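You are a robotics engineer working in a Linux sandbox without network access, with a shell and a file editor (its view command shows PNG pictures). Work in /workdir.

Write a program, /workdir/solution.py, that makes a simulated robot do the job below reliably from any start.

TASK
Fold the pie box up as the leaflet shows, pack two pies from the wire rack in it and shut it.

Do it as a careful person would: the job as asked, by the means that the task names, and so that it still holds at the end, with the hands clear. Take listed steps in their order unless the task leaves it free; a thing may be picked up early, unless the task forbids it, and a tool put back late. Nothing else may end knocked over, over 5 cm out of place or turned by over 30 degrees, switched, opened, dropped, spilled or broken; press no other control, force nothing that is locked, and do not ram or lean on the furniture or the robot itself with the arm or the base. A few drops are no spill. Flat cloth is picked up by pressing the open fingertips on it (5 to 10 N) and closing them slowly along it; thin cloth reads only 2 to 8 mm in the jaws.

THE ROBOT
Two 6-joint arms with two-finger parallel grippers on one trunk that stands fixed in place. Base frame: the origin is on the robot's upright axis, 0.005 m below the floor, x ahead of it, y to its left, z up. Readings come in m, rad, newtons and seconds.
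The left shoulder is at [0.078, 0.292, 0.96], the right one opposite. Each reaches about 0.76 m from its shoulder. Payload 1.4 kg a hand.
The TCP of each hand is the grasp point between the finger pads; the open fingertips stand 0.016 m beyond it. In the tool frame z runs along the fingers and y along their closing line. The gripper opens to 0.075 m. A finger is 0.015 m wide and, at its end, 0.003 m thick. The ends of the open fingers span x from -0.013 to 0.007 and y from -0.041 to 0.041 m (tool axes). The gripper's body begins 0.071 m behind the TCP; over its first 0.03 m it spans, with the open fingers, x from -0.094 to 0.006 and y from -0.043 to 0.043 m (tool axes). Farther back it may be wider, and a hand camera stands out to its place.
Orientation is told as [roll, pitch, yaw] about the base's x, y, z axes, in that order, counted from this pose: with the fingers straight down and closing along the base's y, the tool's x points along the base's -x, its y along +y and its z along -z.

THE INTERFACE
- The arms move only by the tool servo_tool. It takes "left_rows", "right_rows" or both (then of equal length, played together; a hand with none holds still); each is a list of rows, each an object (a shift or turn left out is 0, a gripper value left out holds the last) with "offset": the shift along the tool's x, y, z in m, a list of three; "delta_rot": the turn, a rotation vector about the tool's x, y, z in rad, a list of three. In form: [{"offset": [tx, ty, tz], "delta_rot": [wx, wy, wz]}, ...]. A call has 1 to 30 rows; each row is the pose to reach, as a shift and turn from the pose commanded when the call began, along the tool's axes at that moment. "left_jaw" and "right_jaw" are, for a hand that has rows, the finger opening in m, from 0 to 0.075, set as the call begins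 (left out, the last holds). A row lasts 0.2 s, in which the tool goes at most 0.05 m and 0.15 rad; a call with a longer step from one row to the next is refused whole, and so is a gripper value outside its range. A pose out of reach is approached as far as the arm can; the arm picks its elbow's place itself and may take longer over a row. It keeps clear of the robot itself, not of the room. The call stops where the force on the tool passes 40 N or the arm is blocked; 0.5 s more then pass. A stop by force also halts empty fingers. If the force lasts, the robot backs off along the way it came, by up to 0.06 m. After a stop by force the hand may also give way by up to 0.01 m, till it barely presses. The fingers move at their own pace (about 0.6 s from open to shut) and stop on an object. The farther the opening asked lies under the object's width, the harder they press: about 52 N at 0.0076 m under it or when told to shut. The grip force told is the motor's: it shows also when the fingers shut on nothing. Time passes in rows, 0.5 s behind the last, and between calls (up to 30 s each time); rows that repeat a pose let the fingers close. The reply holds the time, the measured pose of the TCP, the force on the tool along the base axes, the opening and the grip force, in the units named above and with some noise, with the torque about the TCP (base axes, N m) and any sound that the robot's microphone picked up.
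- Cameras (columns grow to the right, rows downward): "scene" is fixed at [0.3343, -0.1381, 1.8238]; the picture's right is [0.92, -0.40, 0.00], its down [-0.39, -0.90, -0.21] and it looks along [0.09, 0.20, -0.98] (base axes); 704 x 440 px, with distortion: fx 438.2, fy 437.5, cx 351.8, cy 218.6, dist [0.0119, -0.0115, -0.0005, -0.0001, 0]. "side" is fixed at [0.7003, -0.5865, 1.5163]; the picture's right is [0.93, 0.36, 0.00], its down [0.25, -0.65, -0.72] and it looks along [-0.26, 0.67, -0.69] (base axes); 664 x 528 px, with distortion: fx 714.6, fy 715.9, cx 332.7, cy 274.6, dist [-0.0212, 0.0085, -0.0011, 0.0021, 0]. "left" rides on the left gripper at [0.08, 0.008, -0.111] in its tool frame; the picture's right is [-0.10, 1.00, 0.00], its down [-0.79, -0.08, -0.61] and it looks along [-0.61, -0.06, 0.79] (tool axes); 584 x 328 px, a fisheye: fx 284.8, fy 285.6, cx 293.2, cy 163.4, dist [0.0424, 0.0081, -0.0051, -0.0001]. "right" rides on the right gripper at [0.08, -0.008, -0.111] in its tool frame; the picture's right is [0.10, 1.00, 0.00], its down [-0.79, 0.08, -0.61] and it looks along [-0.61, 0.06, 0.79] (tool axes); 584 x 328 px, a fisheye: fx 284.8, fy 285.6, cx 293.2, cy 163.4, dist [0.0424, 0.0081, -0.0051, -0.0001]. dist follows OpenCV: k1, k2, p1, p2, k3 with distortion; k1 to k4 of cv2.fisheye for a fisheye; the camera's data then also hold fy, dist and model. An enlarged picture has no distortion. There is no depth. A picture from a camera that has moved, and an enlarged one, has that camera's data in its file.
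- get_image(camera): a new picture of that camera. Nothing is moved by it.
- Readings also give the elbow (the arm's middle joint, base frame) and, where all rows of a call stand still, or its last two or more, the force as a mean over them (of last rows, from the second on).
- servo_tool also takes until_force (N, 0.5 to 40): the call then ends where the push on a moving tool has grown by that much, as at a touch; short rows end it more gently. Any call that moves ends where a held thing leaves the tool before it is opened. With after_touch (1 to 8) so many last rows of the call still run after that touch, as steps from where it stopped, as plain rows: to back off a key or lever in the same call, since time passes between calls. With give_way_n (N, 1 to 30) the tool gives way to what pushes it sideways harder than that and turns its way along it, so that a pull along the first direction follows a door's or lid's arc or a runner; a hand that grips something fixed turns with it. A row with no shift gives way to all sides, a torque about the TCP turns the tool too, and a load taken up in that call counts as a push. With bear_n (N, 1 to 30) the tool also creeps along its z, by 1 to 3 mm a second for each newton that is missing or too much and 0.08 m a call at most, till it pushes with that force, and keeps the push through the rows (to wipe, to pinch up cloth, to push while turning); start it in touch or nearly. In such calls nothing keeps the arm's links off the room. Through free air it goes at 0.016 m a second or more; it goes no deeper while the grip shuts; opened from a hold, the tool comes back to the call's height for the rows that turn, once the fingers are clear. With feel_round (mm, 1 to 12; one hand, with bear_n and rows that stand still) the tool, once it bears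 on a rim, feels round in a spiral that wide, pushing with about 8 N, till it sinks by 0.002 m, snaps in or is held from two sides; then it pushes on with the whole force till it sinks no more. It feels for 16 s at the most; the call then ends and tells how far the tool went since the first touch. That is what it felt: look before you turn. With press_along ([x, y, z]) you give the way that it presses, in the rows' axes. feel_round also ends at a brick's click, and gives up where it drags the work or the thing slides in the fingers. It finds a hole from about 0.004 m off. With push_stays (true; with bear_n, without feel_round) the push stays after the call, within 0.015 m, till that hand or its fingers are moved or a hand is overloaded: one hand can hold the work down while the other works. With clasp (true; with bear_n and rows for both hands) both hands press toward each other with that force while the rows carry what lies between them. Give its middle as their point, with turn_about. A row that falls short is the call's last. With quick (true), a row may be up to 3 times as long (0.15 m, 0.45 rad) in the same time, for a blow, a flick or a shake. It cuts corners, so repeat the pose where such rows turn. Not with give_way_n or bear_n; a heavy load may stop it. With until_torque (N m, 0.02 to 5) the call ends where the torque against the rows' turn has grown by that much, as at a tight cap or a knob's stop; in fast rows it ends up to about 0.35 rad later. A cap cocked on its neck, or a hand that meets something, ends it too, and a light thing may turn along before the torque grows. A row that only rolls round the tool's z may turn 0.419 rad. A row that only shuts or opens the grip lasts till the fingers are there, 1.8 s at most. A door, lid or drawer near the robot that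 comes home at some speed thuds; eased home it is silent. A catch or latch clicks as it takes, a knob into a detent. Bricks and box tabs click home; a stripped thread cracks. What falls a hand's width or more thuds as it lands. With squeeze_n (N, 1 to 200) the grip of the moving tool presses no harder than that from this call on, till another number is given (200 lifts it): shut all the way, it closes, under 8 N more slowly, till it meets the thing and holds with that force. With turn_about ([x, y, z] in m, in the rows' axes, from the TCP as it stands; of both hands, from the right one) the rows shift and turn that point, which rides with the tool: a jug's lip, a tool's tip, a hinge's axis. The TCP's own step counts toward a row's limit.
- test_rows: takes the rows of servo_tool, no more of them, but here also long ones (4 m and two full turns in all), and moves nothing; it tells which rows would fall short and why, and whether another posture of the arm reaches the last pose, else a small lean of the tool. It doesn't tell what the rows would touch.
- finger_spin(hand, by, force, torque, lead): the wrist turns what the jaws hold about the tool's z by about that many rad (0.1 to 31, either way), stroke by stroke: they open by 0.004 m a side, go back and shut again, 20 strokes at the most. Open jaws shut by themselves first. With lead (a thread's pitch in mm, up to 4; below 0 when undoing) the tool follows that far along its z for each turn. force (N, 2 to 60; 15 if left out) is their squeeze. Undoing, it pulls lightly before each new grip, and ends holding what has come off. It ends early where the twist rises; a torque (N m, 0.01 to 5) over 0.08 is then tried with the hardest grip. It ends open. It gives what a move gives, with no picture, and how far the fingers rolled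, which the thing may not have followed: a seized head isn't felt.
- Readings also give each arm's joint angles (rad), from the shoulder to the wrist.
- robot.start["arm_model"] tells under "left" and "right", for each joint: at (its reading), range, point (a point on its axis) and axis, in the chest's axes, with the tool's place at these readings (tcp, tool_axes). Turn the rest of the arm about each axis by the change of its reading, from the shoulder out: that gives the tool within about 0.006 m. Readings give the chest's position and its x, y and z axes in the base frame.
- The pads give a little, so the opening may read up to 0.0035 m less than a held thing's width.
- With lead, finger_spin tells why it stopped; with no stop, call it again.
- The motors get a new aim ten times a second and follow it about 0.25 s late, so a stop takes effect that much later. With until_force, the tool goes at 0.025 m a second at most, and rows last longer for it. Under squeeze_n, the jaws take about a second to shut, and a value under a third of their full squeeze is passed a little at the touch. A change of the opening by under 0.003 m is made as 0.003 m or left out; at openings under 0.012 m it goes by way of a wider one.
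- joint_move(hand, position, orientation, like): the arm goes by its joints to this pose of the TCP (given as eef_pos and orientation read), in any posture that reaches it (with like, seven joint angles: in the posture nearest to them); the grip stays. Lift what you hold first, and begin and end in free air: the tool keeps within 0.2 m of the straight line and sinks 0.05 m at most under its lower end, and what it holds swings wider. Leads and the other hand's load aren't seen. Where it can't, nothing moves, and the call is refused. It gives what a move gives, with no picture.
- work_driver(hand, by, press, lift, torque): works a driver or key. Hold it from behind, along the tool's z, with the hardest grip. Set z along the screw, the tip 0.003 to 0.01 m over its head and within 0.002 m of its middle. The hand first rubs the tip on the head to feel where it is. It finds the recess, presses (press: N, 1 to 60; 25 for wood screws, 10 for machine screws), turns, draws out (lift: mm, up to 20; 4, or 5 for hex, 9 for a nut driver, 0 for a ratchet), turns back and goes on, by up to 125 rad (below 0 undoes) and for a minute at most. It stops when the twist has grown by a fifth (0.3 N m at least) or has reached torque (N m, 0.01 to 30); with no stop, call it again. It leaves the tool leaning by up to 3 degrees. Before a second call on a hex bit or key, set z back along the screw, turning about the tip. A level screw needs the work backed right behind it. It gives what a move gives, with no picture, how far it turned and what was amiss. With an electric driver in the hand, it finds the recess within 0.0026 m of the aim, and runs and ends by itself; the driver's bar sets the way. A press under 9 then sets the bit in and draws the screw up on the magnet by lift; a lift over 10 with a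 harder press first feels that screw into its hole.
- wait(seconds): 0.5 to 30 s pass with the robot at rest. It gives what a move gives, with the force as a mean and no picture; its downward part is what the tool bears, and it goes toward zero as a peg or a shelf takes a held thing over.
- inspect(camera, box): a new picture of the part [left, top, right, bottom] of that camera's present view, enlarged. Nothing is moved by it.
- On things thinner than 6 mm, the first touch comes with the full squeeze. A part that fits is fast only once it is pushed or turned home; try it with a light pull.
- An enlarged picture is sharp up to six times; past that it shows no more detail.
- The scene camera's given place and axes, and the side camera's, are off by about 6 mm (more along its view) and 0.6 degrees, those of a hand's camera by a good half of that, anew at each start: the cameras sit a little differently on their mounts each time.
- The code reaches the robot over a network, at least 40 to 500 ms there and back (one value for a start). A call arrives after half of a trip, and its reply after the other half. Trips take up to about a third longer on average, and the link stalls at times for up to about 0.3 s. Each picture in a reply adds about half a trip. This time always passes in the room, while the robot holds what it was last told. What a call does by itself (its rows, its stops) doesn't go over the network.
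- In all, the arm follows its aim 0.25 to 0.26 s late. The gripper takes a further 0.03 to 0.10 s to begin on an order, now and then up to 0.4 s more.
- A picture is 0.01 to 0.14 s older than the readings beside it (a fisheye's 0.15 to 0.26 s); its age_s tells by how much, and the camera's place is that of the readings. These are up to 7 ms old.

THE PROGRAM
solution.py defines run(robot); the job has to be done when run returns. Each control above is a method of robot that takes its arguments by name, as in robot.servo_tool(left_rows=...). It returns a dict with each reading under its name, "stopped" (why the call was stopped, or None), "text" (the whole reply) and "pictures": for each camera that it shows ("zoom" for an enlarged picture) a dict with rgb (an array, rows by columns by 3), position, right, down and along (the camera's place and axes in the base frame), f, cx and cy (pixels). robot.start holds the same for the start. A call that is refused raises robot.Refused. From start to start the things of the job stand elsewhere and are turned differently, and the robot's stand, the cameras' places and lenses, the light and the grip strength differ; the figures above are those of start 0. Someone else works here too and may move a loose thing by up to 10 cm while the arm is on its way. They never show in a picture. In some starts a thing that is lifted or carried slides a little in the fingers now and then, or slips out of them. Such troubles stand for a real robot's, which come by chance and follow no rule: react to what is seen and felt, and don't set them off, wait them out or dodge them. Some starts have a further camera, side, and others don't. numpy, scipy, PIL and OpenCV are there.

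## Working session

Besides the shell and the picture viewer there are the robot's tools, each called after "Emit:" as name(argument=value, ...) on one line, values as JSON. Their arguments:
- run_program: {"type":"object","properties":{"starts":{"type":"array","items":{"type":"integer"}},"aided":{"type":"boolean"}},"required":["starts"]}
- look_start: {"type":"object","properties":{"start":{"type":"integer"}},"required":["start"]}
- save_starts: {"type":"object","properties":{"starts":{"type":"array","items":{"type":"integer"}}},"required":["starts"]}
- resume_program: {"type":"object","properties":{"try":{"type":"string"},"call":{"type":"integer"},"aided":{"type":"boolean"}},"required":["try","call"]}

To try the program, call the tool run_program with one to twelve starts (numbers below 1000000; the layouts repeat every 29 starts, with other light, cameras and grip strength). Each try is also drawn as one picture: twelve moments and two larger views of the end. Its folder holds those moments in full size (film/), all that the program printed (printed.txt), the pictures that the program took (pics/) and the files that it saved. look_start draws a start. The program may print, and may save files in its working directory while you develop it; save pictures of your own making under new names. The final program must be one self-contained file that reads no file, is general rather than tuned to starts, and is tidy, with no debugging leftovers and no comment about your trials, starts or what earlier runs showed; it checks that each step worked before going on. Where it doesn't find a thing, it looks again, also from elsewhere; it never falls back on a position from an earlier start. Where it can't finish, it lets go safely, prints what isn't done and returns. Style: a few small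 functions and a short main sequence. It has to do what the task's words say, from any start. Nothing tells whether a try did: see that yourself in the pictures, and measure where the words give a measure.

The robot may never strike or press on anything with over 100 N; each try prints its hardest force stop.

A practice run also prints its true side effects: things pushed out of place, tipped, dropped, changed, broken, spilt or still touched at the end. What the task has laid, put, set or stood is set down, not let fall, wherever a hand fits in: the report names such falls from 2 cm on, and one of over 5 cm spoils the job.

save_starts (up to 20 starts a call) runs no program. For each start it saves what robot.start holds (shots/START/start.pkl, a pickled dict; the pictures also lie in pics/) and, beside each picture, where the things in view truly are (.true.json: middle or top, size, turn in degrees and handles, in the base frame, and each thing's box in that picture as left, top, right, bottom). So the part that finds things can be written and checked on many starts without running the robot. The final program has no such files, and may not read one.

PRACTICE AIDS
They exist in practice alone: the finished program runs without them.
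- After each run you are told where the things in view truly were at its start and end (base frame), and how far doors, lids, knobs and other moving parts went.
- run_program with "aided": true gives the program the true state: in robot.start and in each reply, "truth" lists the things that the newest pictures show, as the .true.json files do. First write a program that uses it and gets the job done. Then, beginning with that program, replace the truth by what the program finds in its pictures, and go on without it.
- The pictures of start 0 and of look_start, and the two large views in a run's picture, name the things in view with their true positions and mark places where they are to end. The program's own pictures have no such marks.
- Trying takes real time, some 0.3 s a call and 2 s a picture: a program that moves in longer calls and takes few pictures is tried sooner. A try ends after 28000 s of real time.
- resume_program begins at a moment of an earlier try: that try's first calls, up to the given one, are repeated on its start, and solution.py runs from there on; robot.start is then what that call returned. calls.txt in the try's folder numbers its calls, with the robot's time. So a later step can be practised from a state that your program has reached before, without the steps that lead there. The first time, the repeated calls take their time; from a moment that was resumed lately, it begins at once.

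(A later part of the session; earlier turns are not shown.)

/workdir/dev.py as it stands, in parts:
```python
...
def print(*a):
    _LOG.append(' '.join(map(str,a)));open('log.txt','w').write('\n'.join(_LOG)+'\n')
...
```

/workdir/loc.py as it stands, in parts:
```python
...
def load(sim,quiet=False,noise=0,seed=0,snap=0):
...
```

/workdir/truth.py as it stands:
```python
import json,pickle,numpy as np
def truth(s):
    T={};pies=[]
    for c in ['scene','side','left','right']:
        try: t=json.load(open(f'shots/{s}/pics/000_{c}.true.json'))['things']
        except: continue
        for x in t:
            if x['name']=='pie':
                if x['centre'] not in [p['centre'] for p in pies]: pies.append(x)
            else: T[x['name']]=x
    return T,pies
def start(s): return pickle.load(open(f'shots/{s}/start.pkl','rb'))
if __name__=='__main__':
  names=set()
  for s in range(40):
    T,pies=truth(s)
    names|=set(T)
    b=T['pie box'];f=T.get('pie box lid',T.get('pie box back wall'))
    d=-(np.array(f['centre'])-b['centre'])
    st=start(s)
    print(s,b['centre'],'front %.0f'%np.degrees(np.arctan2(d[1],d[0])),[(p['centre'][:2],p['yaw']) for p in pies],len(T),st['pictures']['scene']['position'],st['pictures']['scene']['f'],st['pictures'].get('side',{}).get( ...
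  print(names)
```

View /workdir/v/s.jpg

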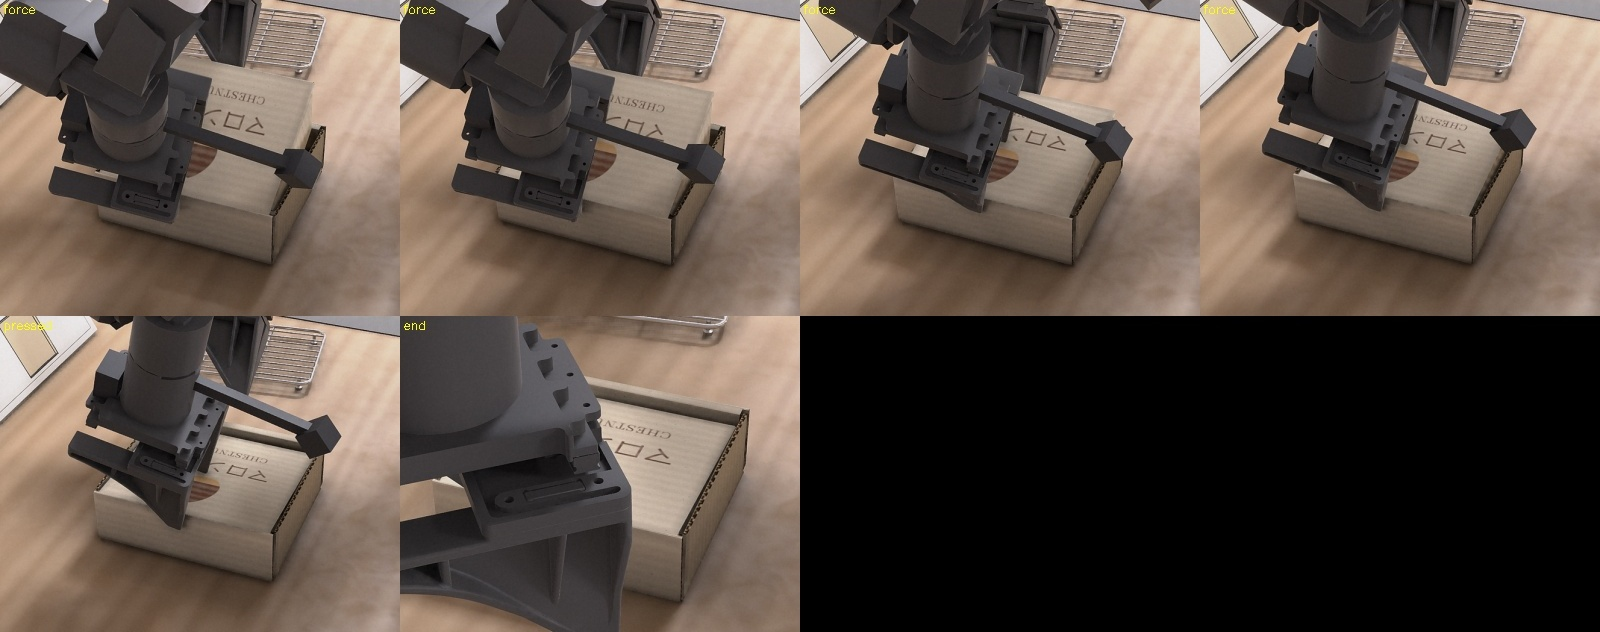

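```bash
cd /workdir && ls src old; cat src/vis0.py cal4.py lay.py mont.py; ls runs/006_start1 runs/057_start1; ls runs/057_start1/pics | head -8; cat runs/057_start1/pics/$(ls runs/057_start1/pics | grep json | tail -1); python3 -c "
import pickle
for s in range(40):
    st=pickle.load(open(f'shots/{s}/start.pkl','rb'));P=st['pictures'];print(s,[(c,P[c]['rgb'].shape[:2],round(P[c]['f']),[round(100*x) for x in P[c]['position']]) for c in('scene','side') if c in P],P['left']['rgb'].shape[:2],P['left'].get('model'))" | head -24
```

```text
old:
lift_lid.py
s_057
src

src:
a_geo.py
b_arm.py
base0.py
c_cam.py
d_rig.py
dev.py
e_ops.py
f_front.py
kin0.py
t.py
vis0.py
HALF=[(-291,60.4),(-248,72.3),(-248,77),(-240.8,77),(-225.3,119.8),(-173.8,119.8),(-145,102),(-135.9,94.5),(-129,85),(-127.2,77),(-120.3,77),(-120.3,81.5),(-66,81.5),(-66,84.5),(-124.5,84.5),(-124.5,120.5),(-104.7,130.3),(-66,130.3),(-66,132.3),(66,132.3),(66,130.3),(104.7,130.3),(124.5,120.5),(124.5,84.5),(66,84.5),(66,82.7),(120.3,82.7),(120.3,79),(173.8,76),(173.8,62),(176.7,60),(176.7,29),(173.8,27.5)]
OUT=np.array(HALF+[(x,-y) for x,y in HALF[::-1]])/1000
def outline_samples(step=0.005):
    P=[];N=[]
    for a,b in zip(OUT,np.roll(OUT,-1,0)):
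        L=np.linalg.norm(b-a);m=(a+b)/2
        if L<0.008 or (0.08<abs(m[1])<0.086 and abs(m[0])<0.13): continue
        n=max(1,int(L/step));d=(b-a)/L
        for t in np.linspace(0.003,L-0.003,n) if n>1 else [L/2]: P.append([*(a+d*t),0.0016]);N.append([-d[1],d[0],0])
    return np.array(P),np.array(N)
OP,ON=outline_samples()
def cam_pose(c): return pose(Rot.from_matrix(np.array([c['right'],c['down'],c['along']]).T).as_matrix(),c['position'])
def ap(T,P): return np.asarray(P)@T[:3,:3].T+T[:3,3]
def pix(c,P):
    x,y,z=P[...,0],P[...,1],P[...,2];k=c.get('dist')
    if c.get('model')=='fisheye':
        r=np.hypot(x,y)+1e-9;t=np.arctan2(r,z);t2=np.minimum(t,1.4)**2
        s=t*(1+t2*(k[0]+t2*(k[1]+t2*(k[2]+t2*k[3]))))/r;x=x*s;y=y*s
    else:
        z=np.maximum(z,1e-3);x=x/z;y=y/z
        if k is not None:
            r=np.minimum(x*x+y*y,1.5);s=1+r*(k[0]+r*(k[1]+r*k[4]))
            x,y=x*s+2*k[2]*x*y+k[3]*(r+2*x*x),y*s+k[2]*(r+2*y*y)+2*k[3]*x*y
    return np.stack([c['cx']+c['f']*x,c['cy']+c.get('fy',c['f'])*y],-1)
def samp(im,uv):
    uv=uv.astype(np.float32);return cv2.remap(im,uv[...,0],uv[...,1],cv2.INTER_LINEAR,borderMode=cv2.BORDER_CONSTANT,borderValue=(np.nan,)*3)
def fit_flat(c,T,verbose=False):
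    # T: blank in camera
    L=np.log(cv2.GaussianBlur(c['rgb'].astype(np.float32),(0,0),0.7)+8)
    warm=L[...,0]-L[...,2]
    a=pix(c,ap(T,OP-ON*0.004));b=pix(c,ap(T,OP+ON*0.004))
    best=None
    for wz in np.radians([-6,-3,0,3,6]):
      W=np.array([[wx,wy,wz] for wx in np.radians(np.arange(-10,10.1,.7)) for wy in np.radians(np.arange(-10,10.1,.7))])
      Rs=Rot.from_rotvec(W).as_matrix()
      a=pix(c,ap(T,OP-ON*0.005)@Rs.transpose(0,2,1));b=pix(c,ap(T,OP+ON*0.005)@Rs.transpose(0,2,1))
      s=np.nansum(np.clip(np.minimum(samp(warm,b)-samp(warm,a),samp(L[...,2].copy(),a)-samp(L[...,2].copy(),b)),0,0.2),1)
      if best is None or s.max()>best[0]: best=(s.max(),Rs[s.argmax()])
    T=pose(best[1])@T
    B=cv2.GaussianBlur(c['rgb'][...,2].astype(np.float32),(0,0),0.7)
    for reach in[14,10,7,4,3,2.5]:
        p=pix(c,ap(T,OP));t=pix(c,ap(T,OP+np.cross(ON,[0,0,1])*1e-4))-p;t/=np.linalg.norm(t,axis=1)[:,None]
        n=np.c_[t[:,1],-t[:,0]];n*=np.sign(((pix(c,ap(T,OP+ON*1e-3))-p)*n).sum(1))[:,None]
        s=np.arange(-reach-2,reach+2.1,0.5);uv=p[:,None]+n[:,None]*s[None,:,None]
        v=samp(B,uv);gr=np.nan_to_num(v[:,2:-6]-v[:,6:-2]);s=s[4:-4]
        k=np.clip(gr.argmax(1),1,len(s)-2);i=np.arange(len(k));g0,g1,g2=gr[i,k-1],gr[i,k],gr[i,k+1]
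        off=s[k]+0.5*np.clip(0.5*(g0-g2)/np.minimum(g0-2*g1+g2,-1e-6),-1,1)
        e=p+n*off[:,None]
        wo=samp(warm,(e+n*5)[None])[0]-samp(warm,(e-n*3)[None])[0]
        ok=(g1>0.08*np.nanmax(np.nan_to_num(v),1))&(wo>0.06)
        for it in range(4):
            P=ap(T,OP);p=pix(c,P);r=((e-p)*n).sum(1)
            J=np.stack([((pix(c,P+1e-5*(np.eye(3)[j] if j<3 else np.cross(np.eye(3)[j-3],P)))-p)*n).sum(1)/1e-5 for j in range(6)],1)
            w=ok/(1+(r/(reach/5))**2)**(2 if reach<8 else 1)
            H=J.T@(J*w[:,None])+np.diag([1e4]*3+[1e2]*3)*(reach/4)**2
            d=np.linalg.solve(H,J.T@(w*r));T=pose(rv(d[3:]),d[:3])@T
    good=ok&(np.abs(r)<1)
    return T,good.sum(),r[good].std(),H,e[good]
from cal1 import *
for f in['a_geo','b_arm','c_cam']: exec(open(f'src/{f}.py').read())
from scipy.optimize import least_squares
from rect import loadpic
res=pickle.load(open('cal1.pkl','rb'));CAL={}
for key,D in res.items():
    if key[0]=='bad':continue
    s,h=key;A=Arm(h,start(s))
    Q=A.inverse(np.array([d[2] for d in D]));sl=np.clip(np.diff(Q,axis=0,prepend=[D[0][1][0]])/0.02,-1,1)
    ok=np.array([d[6]>60 for d in D]);D=[d for d in D if d[6]>60];Q=Q[ok];sl=sl[ok]
    C=np.array([d[7]@inv(d[4]) for d in D]);W=np.array([np.linalg.cholesky(inv(inv(d[5])*0.5+np.diag([.0005**2]*3+[.001**2]*3))).T for d in D])
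    def f(x):
        e=ERROR_MEAN+ERROR_SPREAD*x;E=inv(A.true(Q,sl,e)@A.lens@nudge(e[-6:]))@C
        r=(W@np.c_[E[:,:3,3],rotvec(E[:,:3,:3])][...,None])[...,0]
        r=r/(1+(r**2).sum(1,keepdims=True)/12)**.25
        return np.r_[r.ravel(),x]
    r=least_squares(f,np.zeros(39));A.error=ERROR_MEAN+ERROR_SPREAD*r.x;CAL[key]=A.error.round(5).tolist()
    print(key,r.cost,np.abs(Q-np.array([d[0] for d in D])).max(),np.abs(A.solve(A.true(Q))-Q).max(),A.error[6:12],A.error[-6:])
print(A.lengths,A.crook,A.wrist)
pickle.dump(CAL,open('CAL.pkl','wb'))
# finger shape
st=start(7);A=Arm('left',st);A.error=np.array(CAL[7,'left']);B=truebox(7)
c=loadpic('runs/003_start7/pics/005_zoom.png');T=fit_flat(c,inv(camera_pose(c))@B);print(T[1:3]);Cs=B@inv(T[0]);print(Cs[:3,3]-c['position'])
ims=[]
for f,q,plane in[('040',[0.328,0.876,1.419,0.653,0.82,0.326],0),('042',[0.278,0.794,1.726,0.482,0.806,1.824],1)]:
    c=loadpic(f'runs/004_start7/pics/{f}_zoom.png');M=A.true(np.array(q));S=5
    U,Z=np.meshgrid(np.arange(-110,110,1/S) if plane==0 else np.arange(-80,80,1/S),np.arange(-150,25,1/S))
    P=np.stack([U,0*U-40,Z] if plane==0 else [0*U+3,U,Z],-1)/1000
    print(place(inv(M),Cs[:3,3]))
    im=np.nan_to_num(sample(c['rgb'][...,::-1].astype(np.float32),pixels(c,place(inv(Cs)@M,P))));im=(255*(im/255)**.6).astype(np.uint8)
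    for u in range(int(U.min()),110,10):
        for z in range(-150,25,10): cv2.circle(im,(int((u-U.min())*S),int((z+150)*S)),3 if u%50==0 and z%50==0 else 1,(0,0,255),-1)
    ims.append(im)
cv2.imwrite('v/a.jpg',np.hstack(ims))
import numpy as np,pickle
from truth import *
from cal1 import truebox,OUT
from mont import mont
exec(''.join(open(f'src/{f}.py').read() for f in ['a_geo','b_arm','c_cam']))
ims=[];S=240
for s in range(29):
    st=start(s);B=truebox(s)
    Y,X=np.meshgrid(np.arange(.72,-.6,-1/S),np.arange(.92,0.02,-1/S));P=np.stack([X,Y,0*X+B[2,3]],-1)
    im=np.full(P.shape,np.nan,np.float32)
    for cam in('side','scene','left','right'):
        c=st['pictures'][cam];v=sample(c['rgb'].astype(np.float32),pixels(c,place(inv(camera_pose(c)),P)));v*=140/c['rgb'].mean()
        im=np.where(np.isnan(im),v,im)
    im=np.clip(np.nan_to_num(im),0,255).astype(np.uint8)[...,::-1].copy()
    f=lambda p:(int((.72-p[1])*S),int((.92-p[0])*S))
    cv2.polylines(im,[np.array([f(place(B,[*p,0])) for p in OUT])],True,(255,0,0))
    for p in truth(s)[1]: cv2.circle(im,f(p['centre']),4,(0,0,255),-1)
    for y in(.3,-.3): cv2.circle(im,f((.06,y)),int(.45*S),(0,255,0));cv2.circle(im,f((.06,y)),3,(0,255,0),-1)
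    ims.append(im)
mont(ims,'v/a.jpg',6)
import sys,cv2,numpy as np
def mont(files,out,cols=3,scale=1.0,labels=None):
    ims=[cv2.imread(f) if isinstance(f,str) else f for f in files]
    ims=[cv2.resize(i,None,fx=scale,fy=scale,interpolation=cv2.INTER_AREA if scale<1 else cv2.INTER_CUBIC) for i in ims]
    h=max(i.shape[0] for i in ims);w=max(i.shape[1] for i in ims)
    rows=(len(ims)+cols-1)//cols
    M=np.zeros((rows*h,cols*w,3),np.uint8)
    for k,i in enumerate(ims):
        r,c=divmod(k,cols);M[r*h:r*h+i.shape[0],c*w:c*w+i.shape[1]]=i
        l=labels[k] if labels else (files[k] if isinstance(files[k],str) else str(k))
        cv2.putText(M,l[-34:],(c*w+4,r*h+14),0,0.45,(0,255,255),1)
    cv2.imwrite(out,M)
if __name__=='__main__':
    mont(sys.argv[4:],sys.argv[1],int(sys.argv[2]),float(sys.argv[3]))
runs/006_start1:
calls.txt
film
film.png
log.pkl
pics
printed.txt
solution.py

runs/057_start1:
calls.txt
film
film.png
log.txt
pics
printed.txt
snaps.jpg
solution.py
states.pkl
738_scene.json
738_scene.png
751_zoom.json
751_zoom.png
757_zoom.json
757_zoom.png
767_side.json
767_side.png
{"position": [0.1436, 0.8391, 1.3276], "right": [-0.9535, -0.3013, 0.0], "down": [-0.1783, 0.5641, -0.8063], "along": [0.2429, -0.7688, -0.5916], "f": 2398.9, "cx": 319.5, "cy": 220.9, "age_s": 0.092}0 [('scene', (440, 704), 438, [33, -14, 182]), ('side', (528, 664), 715, [70, -59, 152])] (328, 584) fisheye
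1 [('scene', (440, 704), 484, [15, -1, 173]), ('side', (528, 664), 527, [14, 84, 133])] (328, 584) fisheye
2 [('scene', (440, 704), 590, [36, -21, 201]), ('side', (528, 664), 715, [91, -78, 207])] (328, 584) fisheye
3 [('scene', (440, 704), 565, [13, 9, 169]), ('side', (528, 664), 715, [99, -60, 163])] (328, 584) fisheye
4 [('scene', (440, 704), 412, [58, 10, 173]), ('side', (528, 664), 641, [38, 83, 134])] (328, 584) fisheye
5 [('scene', (440, 704), 550, [32, -13, 181]), ('side', (528, 664), 715, [63, -83, 182])] (328, 584) fisheye
6 [('scene', (440, 704), 556, [36, -16, 181]), ('side', (528, 664), 715, [52, -80, 143])] (328, 584) fisheye
7 [('scene', (440, 704), 586, [40, -9, 187]), ('side', (528, 664), 715, [49, -76, 152])] (328, 584) fisheye
8 [('scene', (440, 704), 535, [9, -23, 176]), ('side', (528, 664), 577, [85, -54, 159])] (328, 584) fisheye
9 [('scene', (440, 704), 590, [64, 3, 179]), ('side', (528, 664), 515, [18, 77, 143])] (328, 584) fisheye
10 [('scene', (440, 704), 525, [20, -11, 182]), ('side', (528, 664), 691, [75, -48, 156])] (328, 584) fisheye
11 [('scene', (440, 704), 430, [25, 42, 168]), ('side', (528, 664), 715, [-10, -31, 143])] (328, 584) fisheye
12 [('scene', (440, 704), 590, [50, 23, 208]), ('side', (528, 664), 583, [32, 66, 153])] (328, 584) fisheye
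13 [('scene', (440, 704), 504, [13, 7, 186]), ('side', (528, 664), 715, [33, -64, 166])] (328, 584) fisheye
14 [('scene', (440, 704), 523, [51, -1, 170]), ('side', (528, 664), 635, [39, -59, 131])] (328, 584) fisheye
15 [('scene', (440, 704), 560, [82, 8, 171]), ('side', (528, 664), 715, [-10, -25, 142])] (328, 584) fisheye
16 [('scene', (440, 704), 566, [43, -1, 171]), ('side', (528, 664), 652, [99, -39, 129])] (328, 584) fisheye
17 [('scene', (440, 704), 589, [15, -17, 183]), ('side', (528, 664), 715, [75, -55, 165])] (328, 584) fisheye
18 [('scene', (440, 704), 465, [45, -36, 180]), ('side', (528, 664), 715, [48, -87, 139])] (328, 584) fisheye
19 [('scene', (440, 704), 438, [36, -22, 184]), ('side', (528, 664), 715, [49, -91, 179])] (328, 584) fisheye
20 [('scene', (440, 704), 590, [77, 19, 204]), ('side', (528, 664), 690, [15, 75, 147])] (328, 584) fisheye
21 [('scene', (440, 704), 590, [-6, 6, 207]), ('side', (528, 664), 551, [-24, 27, 147])] (328, 584) fisheye
22 [('scene', (440, 704), 370, [24, -11, 172]), ('side', (528, 664), 715, [23, -59, 135])] (328, 584) fisheye
23 [('scene', (440, 704), 590, [76, -11, 185]), ('side', (528, 664), 480, [33, 68, 162])] (328, 584) fisheye
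```

```bash
cd /workdir && ls && wc -l s/*.py
```

```text
CAL.pkl
build.py
cal1.pkl
cal1.py
cal2.py
cal3.py
cal4.py
dev.py
last.sh
lay.py
loc.py
mont.py
old
pics
rect.py
runs
s
shots
sim.py
solution.py
src
start0
t.py
t_curl.py
truth.py
v
x.py
y.py
   92 s/a_geo.py
  155 s/b_arm.py
   32 s/c_cam.py
   81 s/d_box.py
  199 s/e_rig.py
  353 s/g_fold.py
   22 s/h_pies.py
  934 total
```

```bash
cd /workdir && cat s/a_geo.py s/b_arm.py s/c_cam.py s/d_box.py
```

```text
import re
from collections import namedtuple
from contextlib import suppress
from itertools import product

import cv2
import numpy as np
from numpy.linalg import inv, norm
from scipy.spatial.distance import cdist
from scipy.spatial.transform import Rotation

HANDS = ("left", "right")
DOWN = np.diag([-1.0, 1.0, -1.0])


class Trouble(Exception):
    """A step could not be done."""


# ---------------------------------------------------------------- poses

def pose(rot=np.eye(3), at=(0, 0, 0)):
    rot, at = np.asarray(rot), np.asarray(at)
    out = np.zeros(np.broadcast_shapes(rot.shape[:-2], at.shape[:-1]) + (4, 4))
    out[..., :3, :3], out[..., :3, 3], out[..., 3, 3] = rot, at, 1
    return out


def turn(vector):
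    """Rotation matrices of rotation vectors."""
    vector = np.asarray(vector, float)
    angle = norm(vector, axis=-1)[..., None, None] + 1e-12
    x, y, z = np.moveaxis(vector, -1, 0)
    skew = np.stack([0 * x, -z, y, z, 0 * x, -x, -y, x, 0 * x], -1).reshape(x.shape + (3, 3)) / angle
    return np.eye(3) + np.sin(angle) * skew + (1 - np.cos(angle)) * skew @ skew


def rx(deg):
    return turn(np.multiply.outer(np.radians(deg), [1, 0, 0]))


def ry(deg):
    return turn(np.multiply.outer(np.radians(deg), [0, 1, 0]))


def rz(deg):
    return turn(np.multiply.outer(np.radians(deg), [0, 0, 1]))


def rotvec(rot):
    return Rotation.from_matrix(rot).as_rotvec()


def place(frame, points):
    """Points given in a frame, seen from its parent."""
    points = np.asarray(points, float)
    if points.ndim == 1:
        return frame[..., :3, :3] @ points + frame[..., :3, 3]
    return points @ np.swapaxes(frame[..., :3, :3], -1, -2) + frame[..., None, :3, 3]


def nudge(twist):
    return pose(turn(twist[3:]), twist[:3])


def unit(vector):
    return vector / (norm(vector, axis=-1, keepdims=True) + 1e-12)


def heading(vector):
    return np.degrees(np.arctan2(vector[1], vector[0]))


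def cos(deg):
    return np.cos(np.radians(deg))


def sin(deg):
    return np.sin(np.radians(deg))


def through(poses, step, swing):
    """Straight moves through the poses, cut into short steps."""
    out = [poses[0]]
    for a, b in zip(poses, poses[1:]):
        shift, spin = b[:3, 3] - a[:3, 3], rotvec(a[:3, :3].T @ b[:3, :3])
        count = int(max(norm(shift) / step, norm(spin) / swing) + 0.999) or 1
        part = np.arange(1, count + 1)[:, None] / count
        out.extend(pose(a[:3, :3] @ turn(part * spin), a[:3, 3] + part * shift))
    return np.array(out)


# ---------------------------------------------------------------- arms

JOINTS = [0, 1, 3, 4, 5, 6]
SQUARE = np.radians([0, 0, 90, 90, 90, 0])
LAG_UP = np.array([4.0, 11.0, 6.0, 7.0, 9.5, 6.5]) * 1e-3      # how far friction holds a joint back, rad
LAG_DOWN = -np.array([4.0, 18.0, 7.0, 8.5, 9.5, 6.0]) * 1e-3
STIFFNESS = np.array([80.0, 80, 80, 10, 10, 10])              # of the joints, N m per rad
PLAY = np.array([3.0, 1.0, 0.0, 0.0, 1.2, 1.0]) * 1e-3         # gear play behind the encoders, rad
LINK_MASS = np.array([1.47, 0.98, 0.47, 0.4, 0.6])
# Unknowns of an arm: its mount (6), joint zeros (6), sag per N m (6), link shifts (15), camera mount (6).
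ERROR_MEAN = np.r_[np.zeros(12), 0, 0.8, 0.3, 7, 3, 0, np.zeros(21)] * 1e-3
ERROR_SPREAD = np.r_[[6000] * 3, [10] * 3, 1, 1, 1, 45, 35, 35, 0.01, 0.3, 0.3, 4, 4, 0.01,
                     [900] * 15, [3500] * 3, [4.5] * 3] * 1e-3
# Balls that fill a hand: centre in the tool's frame, radius, and how the ball moves with the opening.
HAND_BALLS = np.array(
    [(x, side * r * 0.6, z, r, side / 2) for side in (-1, 1)
     for z, r, row in [(-15, 7, (0, -24)), (-35, 10, (-3, -22, -41)), (-55, 13, (-5, -32, -60)),
                       (-76, 15, (-8, -40, -72))] for x in row]
    + [(x, y, -88, 20, 0) for x in (-10, -44, -78) for y in (-26, 26)]
    + [(-44, 0, -120, 42, 0), (-44, 0, -166, 42, 0), (86, 0, -119, 30, 0), (35, 0, -122, 18, 0)])


class Arm:
    """Kinematics of one arm: as its motors tell it, and as the cameras show it to be."""

    def __init__(self, hand, start):
        model, chest = start["arm_model"][hand], np.array(start["chest position"])
        self.hand = hand
        self.zero = np.array(model["at"])[JOINTS]
        self.limits = np.array(model["range"])[JOINTS].T
        self.points = (np.array(model["point"])[JOINTS] + chest) * 1000
        self.axes = unit(np.array(model["axis"])[JOINTS])
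        self.tool = pose(turn(rotvec(np.array(model["tool_axes"]).T)), (model["tcp"] + chest) * 1000)
        self.lens = inv(self.tool) @ camera_pose(start["pictures"][hand])
        self.error = ERROR_MEAN.copy()
        self.joints = self.zero.copy()      # as read
        self.goal = self.zero.copy()        # as wanted
        self.order = self.zero.copy()       # as told to the motors
        self.load = np.zeros(6)             # part of the order that makes the tool push
        self.slack = np.zeros(6)            # side of the gear play, -1 to 1
        self.jaw = start[hand + "_grip_width"] * 1000
        tool, pts, axes = self.chain(SQUARE)
        wrist = np.r_[pts[5, :2], pts[4, 2]]
        self.wrist = place(inv(tool), wrist)
        self.foot = np.r_[pts[0, :2], pts[1, 2]]
        self.lengths = norm(np.diff([self.foot, *pts[1:4], wrist], axis=0), axis=1)
        self.crook = np.arcsin(unit(pts[3] - pts[2])[2])
        self.signs = np.sign([axes[0, 2], axes[4, 0], axes[5, 2]])
        aside = pose(rz(35 if hand == "left" else -20), self.foot)
        self.rest = self.inverse(aside @ pose(DOWN, [260, 0, 10]))

    def chain(self, joints, error=None):
        """Tool pose, joint points and joint axes."""
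        frame = pose()
        if error is not None:
            frame = pose(at=self.foot) @ nudge(error[:6]) @ pose(at=-self.foot)
        spins = turn(self.axes * (joints - self.zero)[..., None])
        points, axes = [], []
        for i in range(6):
            if error is not None and i:
                frame = frame @ pose(at=error[15 + 3 * i:18 + 3 * i])
            spin = spins[..., i, :, :]
            frame = frame @ pose(spin, self.points[i] - spin @ self.points[i])
            points.append(place(frame, self.points[i]))
            axes.append(frame[..., :3, :3] @ self.axes[i])
        return frame @ self.tool, np.stack(points, -2), np.stack(axes, -2)

    def weight(self, joints):
        """Torque of the arm's own weight about each joint."""
        tool, points, axes = self.chain(joints)
        ends = np.concatenate([points, tool[..., None, :3, 3]], -2)
        middles = (ends[..., 1:-1, :] + ends[..., 2:, :]) / 2
        carried = np.triu(np.ones((6, 5)), -1) * LINK_MASS
        moments = carried @ middles - carried.sum(1)[:, None] * points
        return (np.cross(moments, [0, 0, -9.81e-3]) * axes).sum(-1)

    def strain(self, joints, force, point):
        """How far the motors must be led for this point of the tool to push with this force."""
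        tool, points, axes = self.chain(joints)
        levers = place(tool, point)[..., None, :] - points
        return (axes * np.cross(levers, force)).sum(-1) / 1000 / STIFFNESS

    def push(self, load, point):
        """The force with which this point of the tool pushes under such a lead."""
        return np.linalg.lstsq(self.strain(self.joints, np.eye(3)[:, None], point).T, load, rcond=None)[0]

    def true(self, joints, slack=0.0, error=None):
        error = self.error if error is None else error
        return self.chain(joints + error[6:12] + error[12:18] * self.weight(joints) - PLAY * slack, error)[0]

    def now(self):
        return self.true(self.joints, self.slack)

    def inverse(self, tool):
        """Joint angles that the motors would tell for these tool poses."""
        side, upper, fore, drop = self.lengths
        wrist = place(tool, self.wrist) - self.foot
        yaw = np.arctan2(wrist[..., 1], wrist[..., 0])
        rot = rz(-np.degrees(yaw)) @ tool[..., :3, :3] @ DOWN
        pitch = np.arctan2(rot[..., 0, 2], rot[..., 2, 2])
        roll = -np.arcsin(np.clip(rot[..., 1, 2], -1, 1))
        spin = np.arctan2(rot[..., 1, 0], rot[..., 1, 1])
        out = norm(wrist[..., :2], axis=-1) - side + drop * np.sin(pitch)
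        up = wrist[..., 2] + drop * np.cos(pitch)
        stretch = (out ** 2 + up ** 2 - upper ** 2 - fore ** 2) / (2 * upper * fore)
        bend = np.arccos(np.clip(stretch, -1, 1)) - np.maximum(stretch - 1, 0)
        lean = np.arctan2(out, up) - np.arctan2(fore * np.sin(bend), upper + fore * np.cos(bend))
        elbow = bend + self.crook
        return np.stack([self.signs[0] * yaw, lean, elbow, pitch + np.pi - lean - elbow,
                         np.pi / 2 + self.signs[1] * roll, self.signs[2] * spin], -1)

    def solve(self, tool):
        """Joint readings at which the tool truly has these poses."""
        ideal = self.inverse(tool)
        joints = ideal - self.error[6:12]
        for _ in range(3):
            joints[..., 2] = np.maximum(joints[..., 2], self.crook + 0.15)
            zeroed = self.chain(joints + self.error[6:12])[0]
            joints = self.inverse(tool @ inv(self.true(joints)) @ zeroed) - self.error[6:12]
        return joints

    def leeway(self, joints):
        """Least distance of the joints from their ends and from a straight elbow, rad."""
        ends = np.minimum(joints - self.limits[0], self.limits[1] - joints).min(-1)
        return np.minimum(ends, (joints[..., 2] - self.crook - 0.2) / 2)

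    def balls(self, joints, width):
        """Centres and radii of balls that fill the hand and the arm."""
        tool, points, _ = self.chain(joints + self.error[6:12], self.error)
        spread = np.multiply.outer(width, np.outer(HAND_BALLS[:, 4], [0, 1, 0]))
        limbs = [points[..., i, :] * (1 - part) + points[..., i + 1, :] * part
                 for i, part in [(1, 0.5), (2, 0), (2, 0.3), (2, 0.55), (2, 0.8), (3, 0), (4, 0)]]
        centres = np.concatenate([place(tool, HAND_BALLS[:, :3] + spread), np.stack(limbs, -2)], -2)
        return centres, np.r_[HAND_BALLS[:, 3], [42] * 6, 58]

    def orders(self, track, load, count):
        """What to tell the motors in so many rows: each joint is led by as much as friction and load hold it back."""
        part = np.linspace(0, 1, count + 1)[1:]
        track = np.stack([np.interp(part * len(track), range(len(track) + 1), one)
                          for one in np.vstack([self.goal, track]).T], -1)
        lead = np.clip(self.order - self.load - self.goal, LAG_DOWN, LAG_UP)
        last, leads = self.goal if self.load.any() else self.joints, []
        for joints in track:
            moved = np.abs(joints - last) > 0.0015
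            lead = np.where(moved, np.where(joints > last, LAG_UP, LAG_DOWN), lead)
            last = np.where(moved, joints, last)
            leads.append(lead)
        return track + leads + self.load + part[:, None] * (load - self.load)

    def fits_rows(self, orders):
        tools = self.chain(np.vstack([self.order, orders]))[0]
        steps = inv(tools[:-1]) @ tools[1:]
        return norm(steps[:, :3, 3], axis=1).max() < 48 and norm(rotvec(steps[:, :3, :3]), axis=1).max() < 0.147


# ---------------------------------------------------------------- cameras

def camera_pose(picture):
    axes = np.array([picture["right"], picture["down"], picture["along"]]).T
    return pose(turn(rotvec(axes)), np.array(picture["position"]) * 1000)


def pixels(picture, points):
    """Where points given in the camera's frame show in its picture."""
    x, y, z = np.moveaxis(points, -1, 0)
    k = picture.get("dist")
    if picture.get("model") == "fisheye":
        radius = np.hypot(x, y) + 1e-9
        angle = np.arctan2(radius, z)
        scale = angle * np.polyval([*k[::-1], 1], np.minimum(angle, 1.4) ** 2) / radius
        x, y = x * scale, y * scale
    else:
        x, y = x / np.maximum(z, 1), y / np.maximum(z, 1)
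        if k is not None:
            r = np.minimum(x * x + y * y, 1.5)
            scale = np.polyval([k[4], k[1], k[0], 1], r)
            x, y = (x * scale + 2 * k[2] * x * y + k[3] * (r + 2 * x * x),
                    y * scale + 2 * k[3] * x * y + k[2] * (r + 2 * y * y))
    return np.stack([picture["cx"] + picture["f"] * x, picture["cy"] + picture.get("fy", picture["f"]) * y], -1)


def sample(image, spots):
    spots = np.clip(spots, -9999, 9999).astype(np.float32)
    return cv2.remap(image, spots[..., 0], spots[..., 1], cv2.INTER_LINEAR,
                     borderMode=cv2.BORDER_CONSTANT, borderValue=(np.nan,) * 3)


# ---------------------------------------------------------------- the box

# The blank in its own frame: x toward the front wall, z up from the middle of the card's thickness.
Panel = namedtuple("Panel", "parent hinge outward outline")
CARD = 1.6      # half of the card's thickness


def blank():
    def band(start, end, width, end_width=None):
        return [(start, -width), (end, -(end_width or width)), (end, end_width or width), (start, width)]
    side = [(-66, 81.5), (66, 81.5), (66, 132.3), (-66, 132.3)]
    ear = [(65.7, 84.5), (124.5, 84.5), (124.5, 120.5), (104.7, 130.3), (65.7, 130.3)]
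    wing = [(-240.8, 77), (-225.3, 119.8), (-173.8, 119.8), (-145, 102), (-135.9, 94.5), (-129, 85), (-127.2, 77)]
    panels = {"base": Panel(None, (0, 0), 0, band(-69, 69, 81.5)),
              "front wall": Panel("base", (69, 0), 0, band(69, 120, 82.7)),
              "wall top": Panel("front wall", (120, 0), 0, band(120, 126.5, 79)),
              "inner wall": Panel("wall top", (126.5, 0), 0, band(126.5, 173.8, 79, 76)),
              "back wall": Panel("base", (-69, 0), 180, band(-69, -120.2, 81.5)),
              "lid": Panel("back wall", (-120.2, 0), 180, band(-120.2, -248, 77)),
              "flap": Panel("lid", (-248, 0), 180, band(-248, -291, 72.3, 60.4))}
    for name, y in (("left", -1), ("right", 1)):
        panels[name + " side"] = Panel("base", (0, 81.5 * y), 90 * y, np.multiply(side, [1, y]))
        panels[name + " wing"] = Panel("lid", (-199, 77 * y), 90 * y, np.multiply(wing, [1, y]))
        for end, x in (("front", 1), ("back", -1)):
            panels[f"{name} {end} ear"] = Panel(name + " side", (65.7 * x, 107 * y), 90 - 90 * x, np.multiply(ear, [x, y]))
    return panels


PANELS = blank()


def solid(frame, corners):
    """The upright block round points of a frame: the way into its own frame, and its half sizes."""
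    low, high = np.min(corners, 0), np.max(corners, 0)
    return inv(frame @ pose(at=(low + high) / 2)), (high - low) / 2


def clearance(centres, radii, solids):
    """Least gap between a set of balls and the blocks."""
    gaps = []
    for inward, half in solids:
        beyond = np.abs(place(inward, centres)) - half
        gaps.append((norm(np.maximum(beyond, 0), axis=-1) + np.minimum(beyond.max(-1), 0) - radii).min(-1))
    return np.min(gaps, 0)


class Box:
    """Where the box lies and how far each of its creases is folded."""

    def __init__(self, frame, angles={}):
        self.frame = frame
        self.angles = {**dict.fromkeys(PANELS, 0.0), **angles}

    def folded(self, angles, part=1):
        """The same box with some creases taken that part of the way to new angles."""
        return Box(self.frame, {name: now + part * (angles.get(name, now) - now) for name, now in self.angles.items()})

    def hinge(self, name):
        """A frame on the panel's crease: x along the unfolded panel, z toward the side it folds to."""
        panel = PANELS[name]
        return self.panel(panel.parent) @ pose(rz(panel.outward), [*panel.hinge, 0])

    def panel(self, name):
        """Takes the panel's points from the flat blank to where they are."""
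        if name == "base":
            return self.frame
        panel = PANELS[name]
        return self.hinge(name) @ pose(ry(-self.angles[name])) @ inv(pose(rz(panel.outward), [*panel.hinge, 0]))

    def length(self, name):
        panel = PANELS[name]
        return (np.subtract(panel.outline, panel.hinge) @ [cos(panel.outward), sin(panel.outward)]).max()

    def corners(self, name, z=CARD):
        return place(self.panel(name), [(x, y, z) for x, y in PANELS[name].outline])

    def solids(self, but=()):
        return [solid(self.panel(name), [(x, y, z) for x, y in panel.outline for z in (-CARD, CARD)])
                for name, panel in PANELS.items() if name not in but]
```

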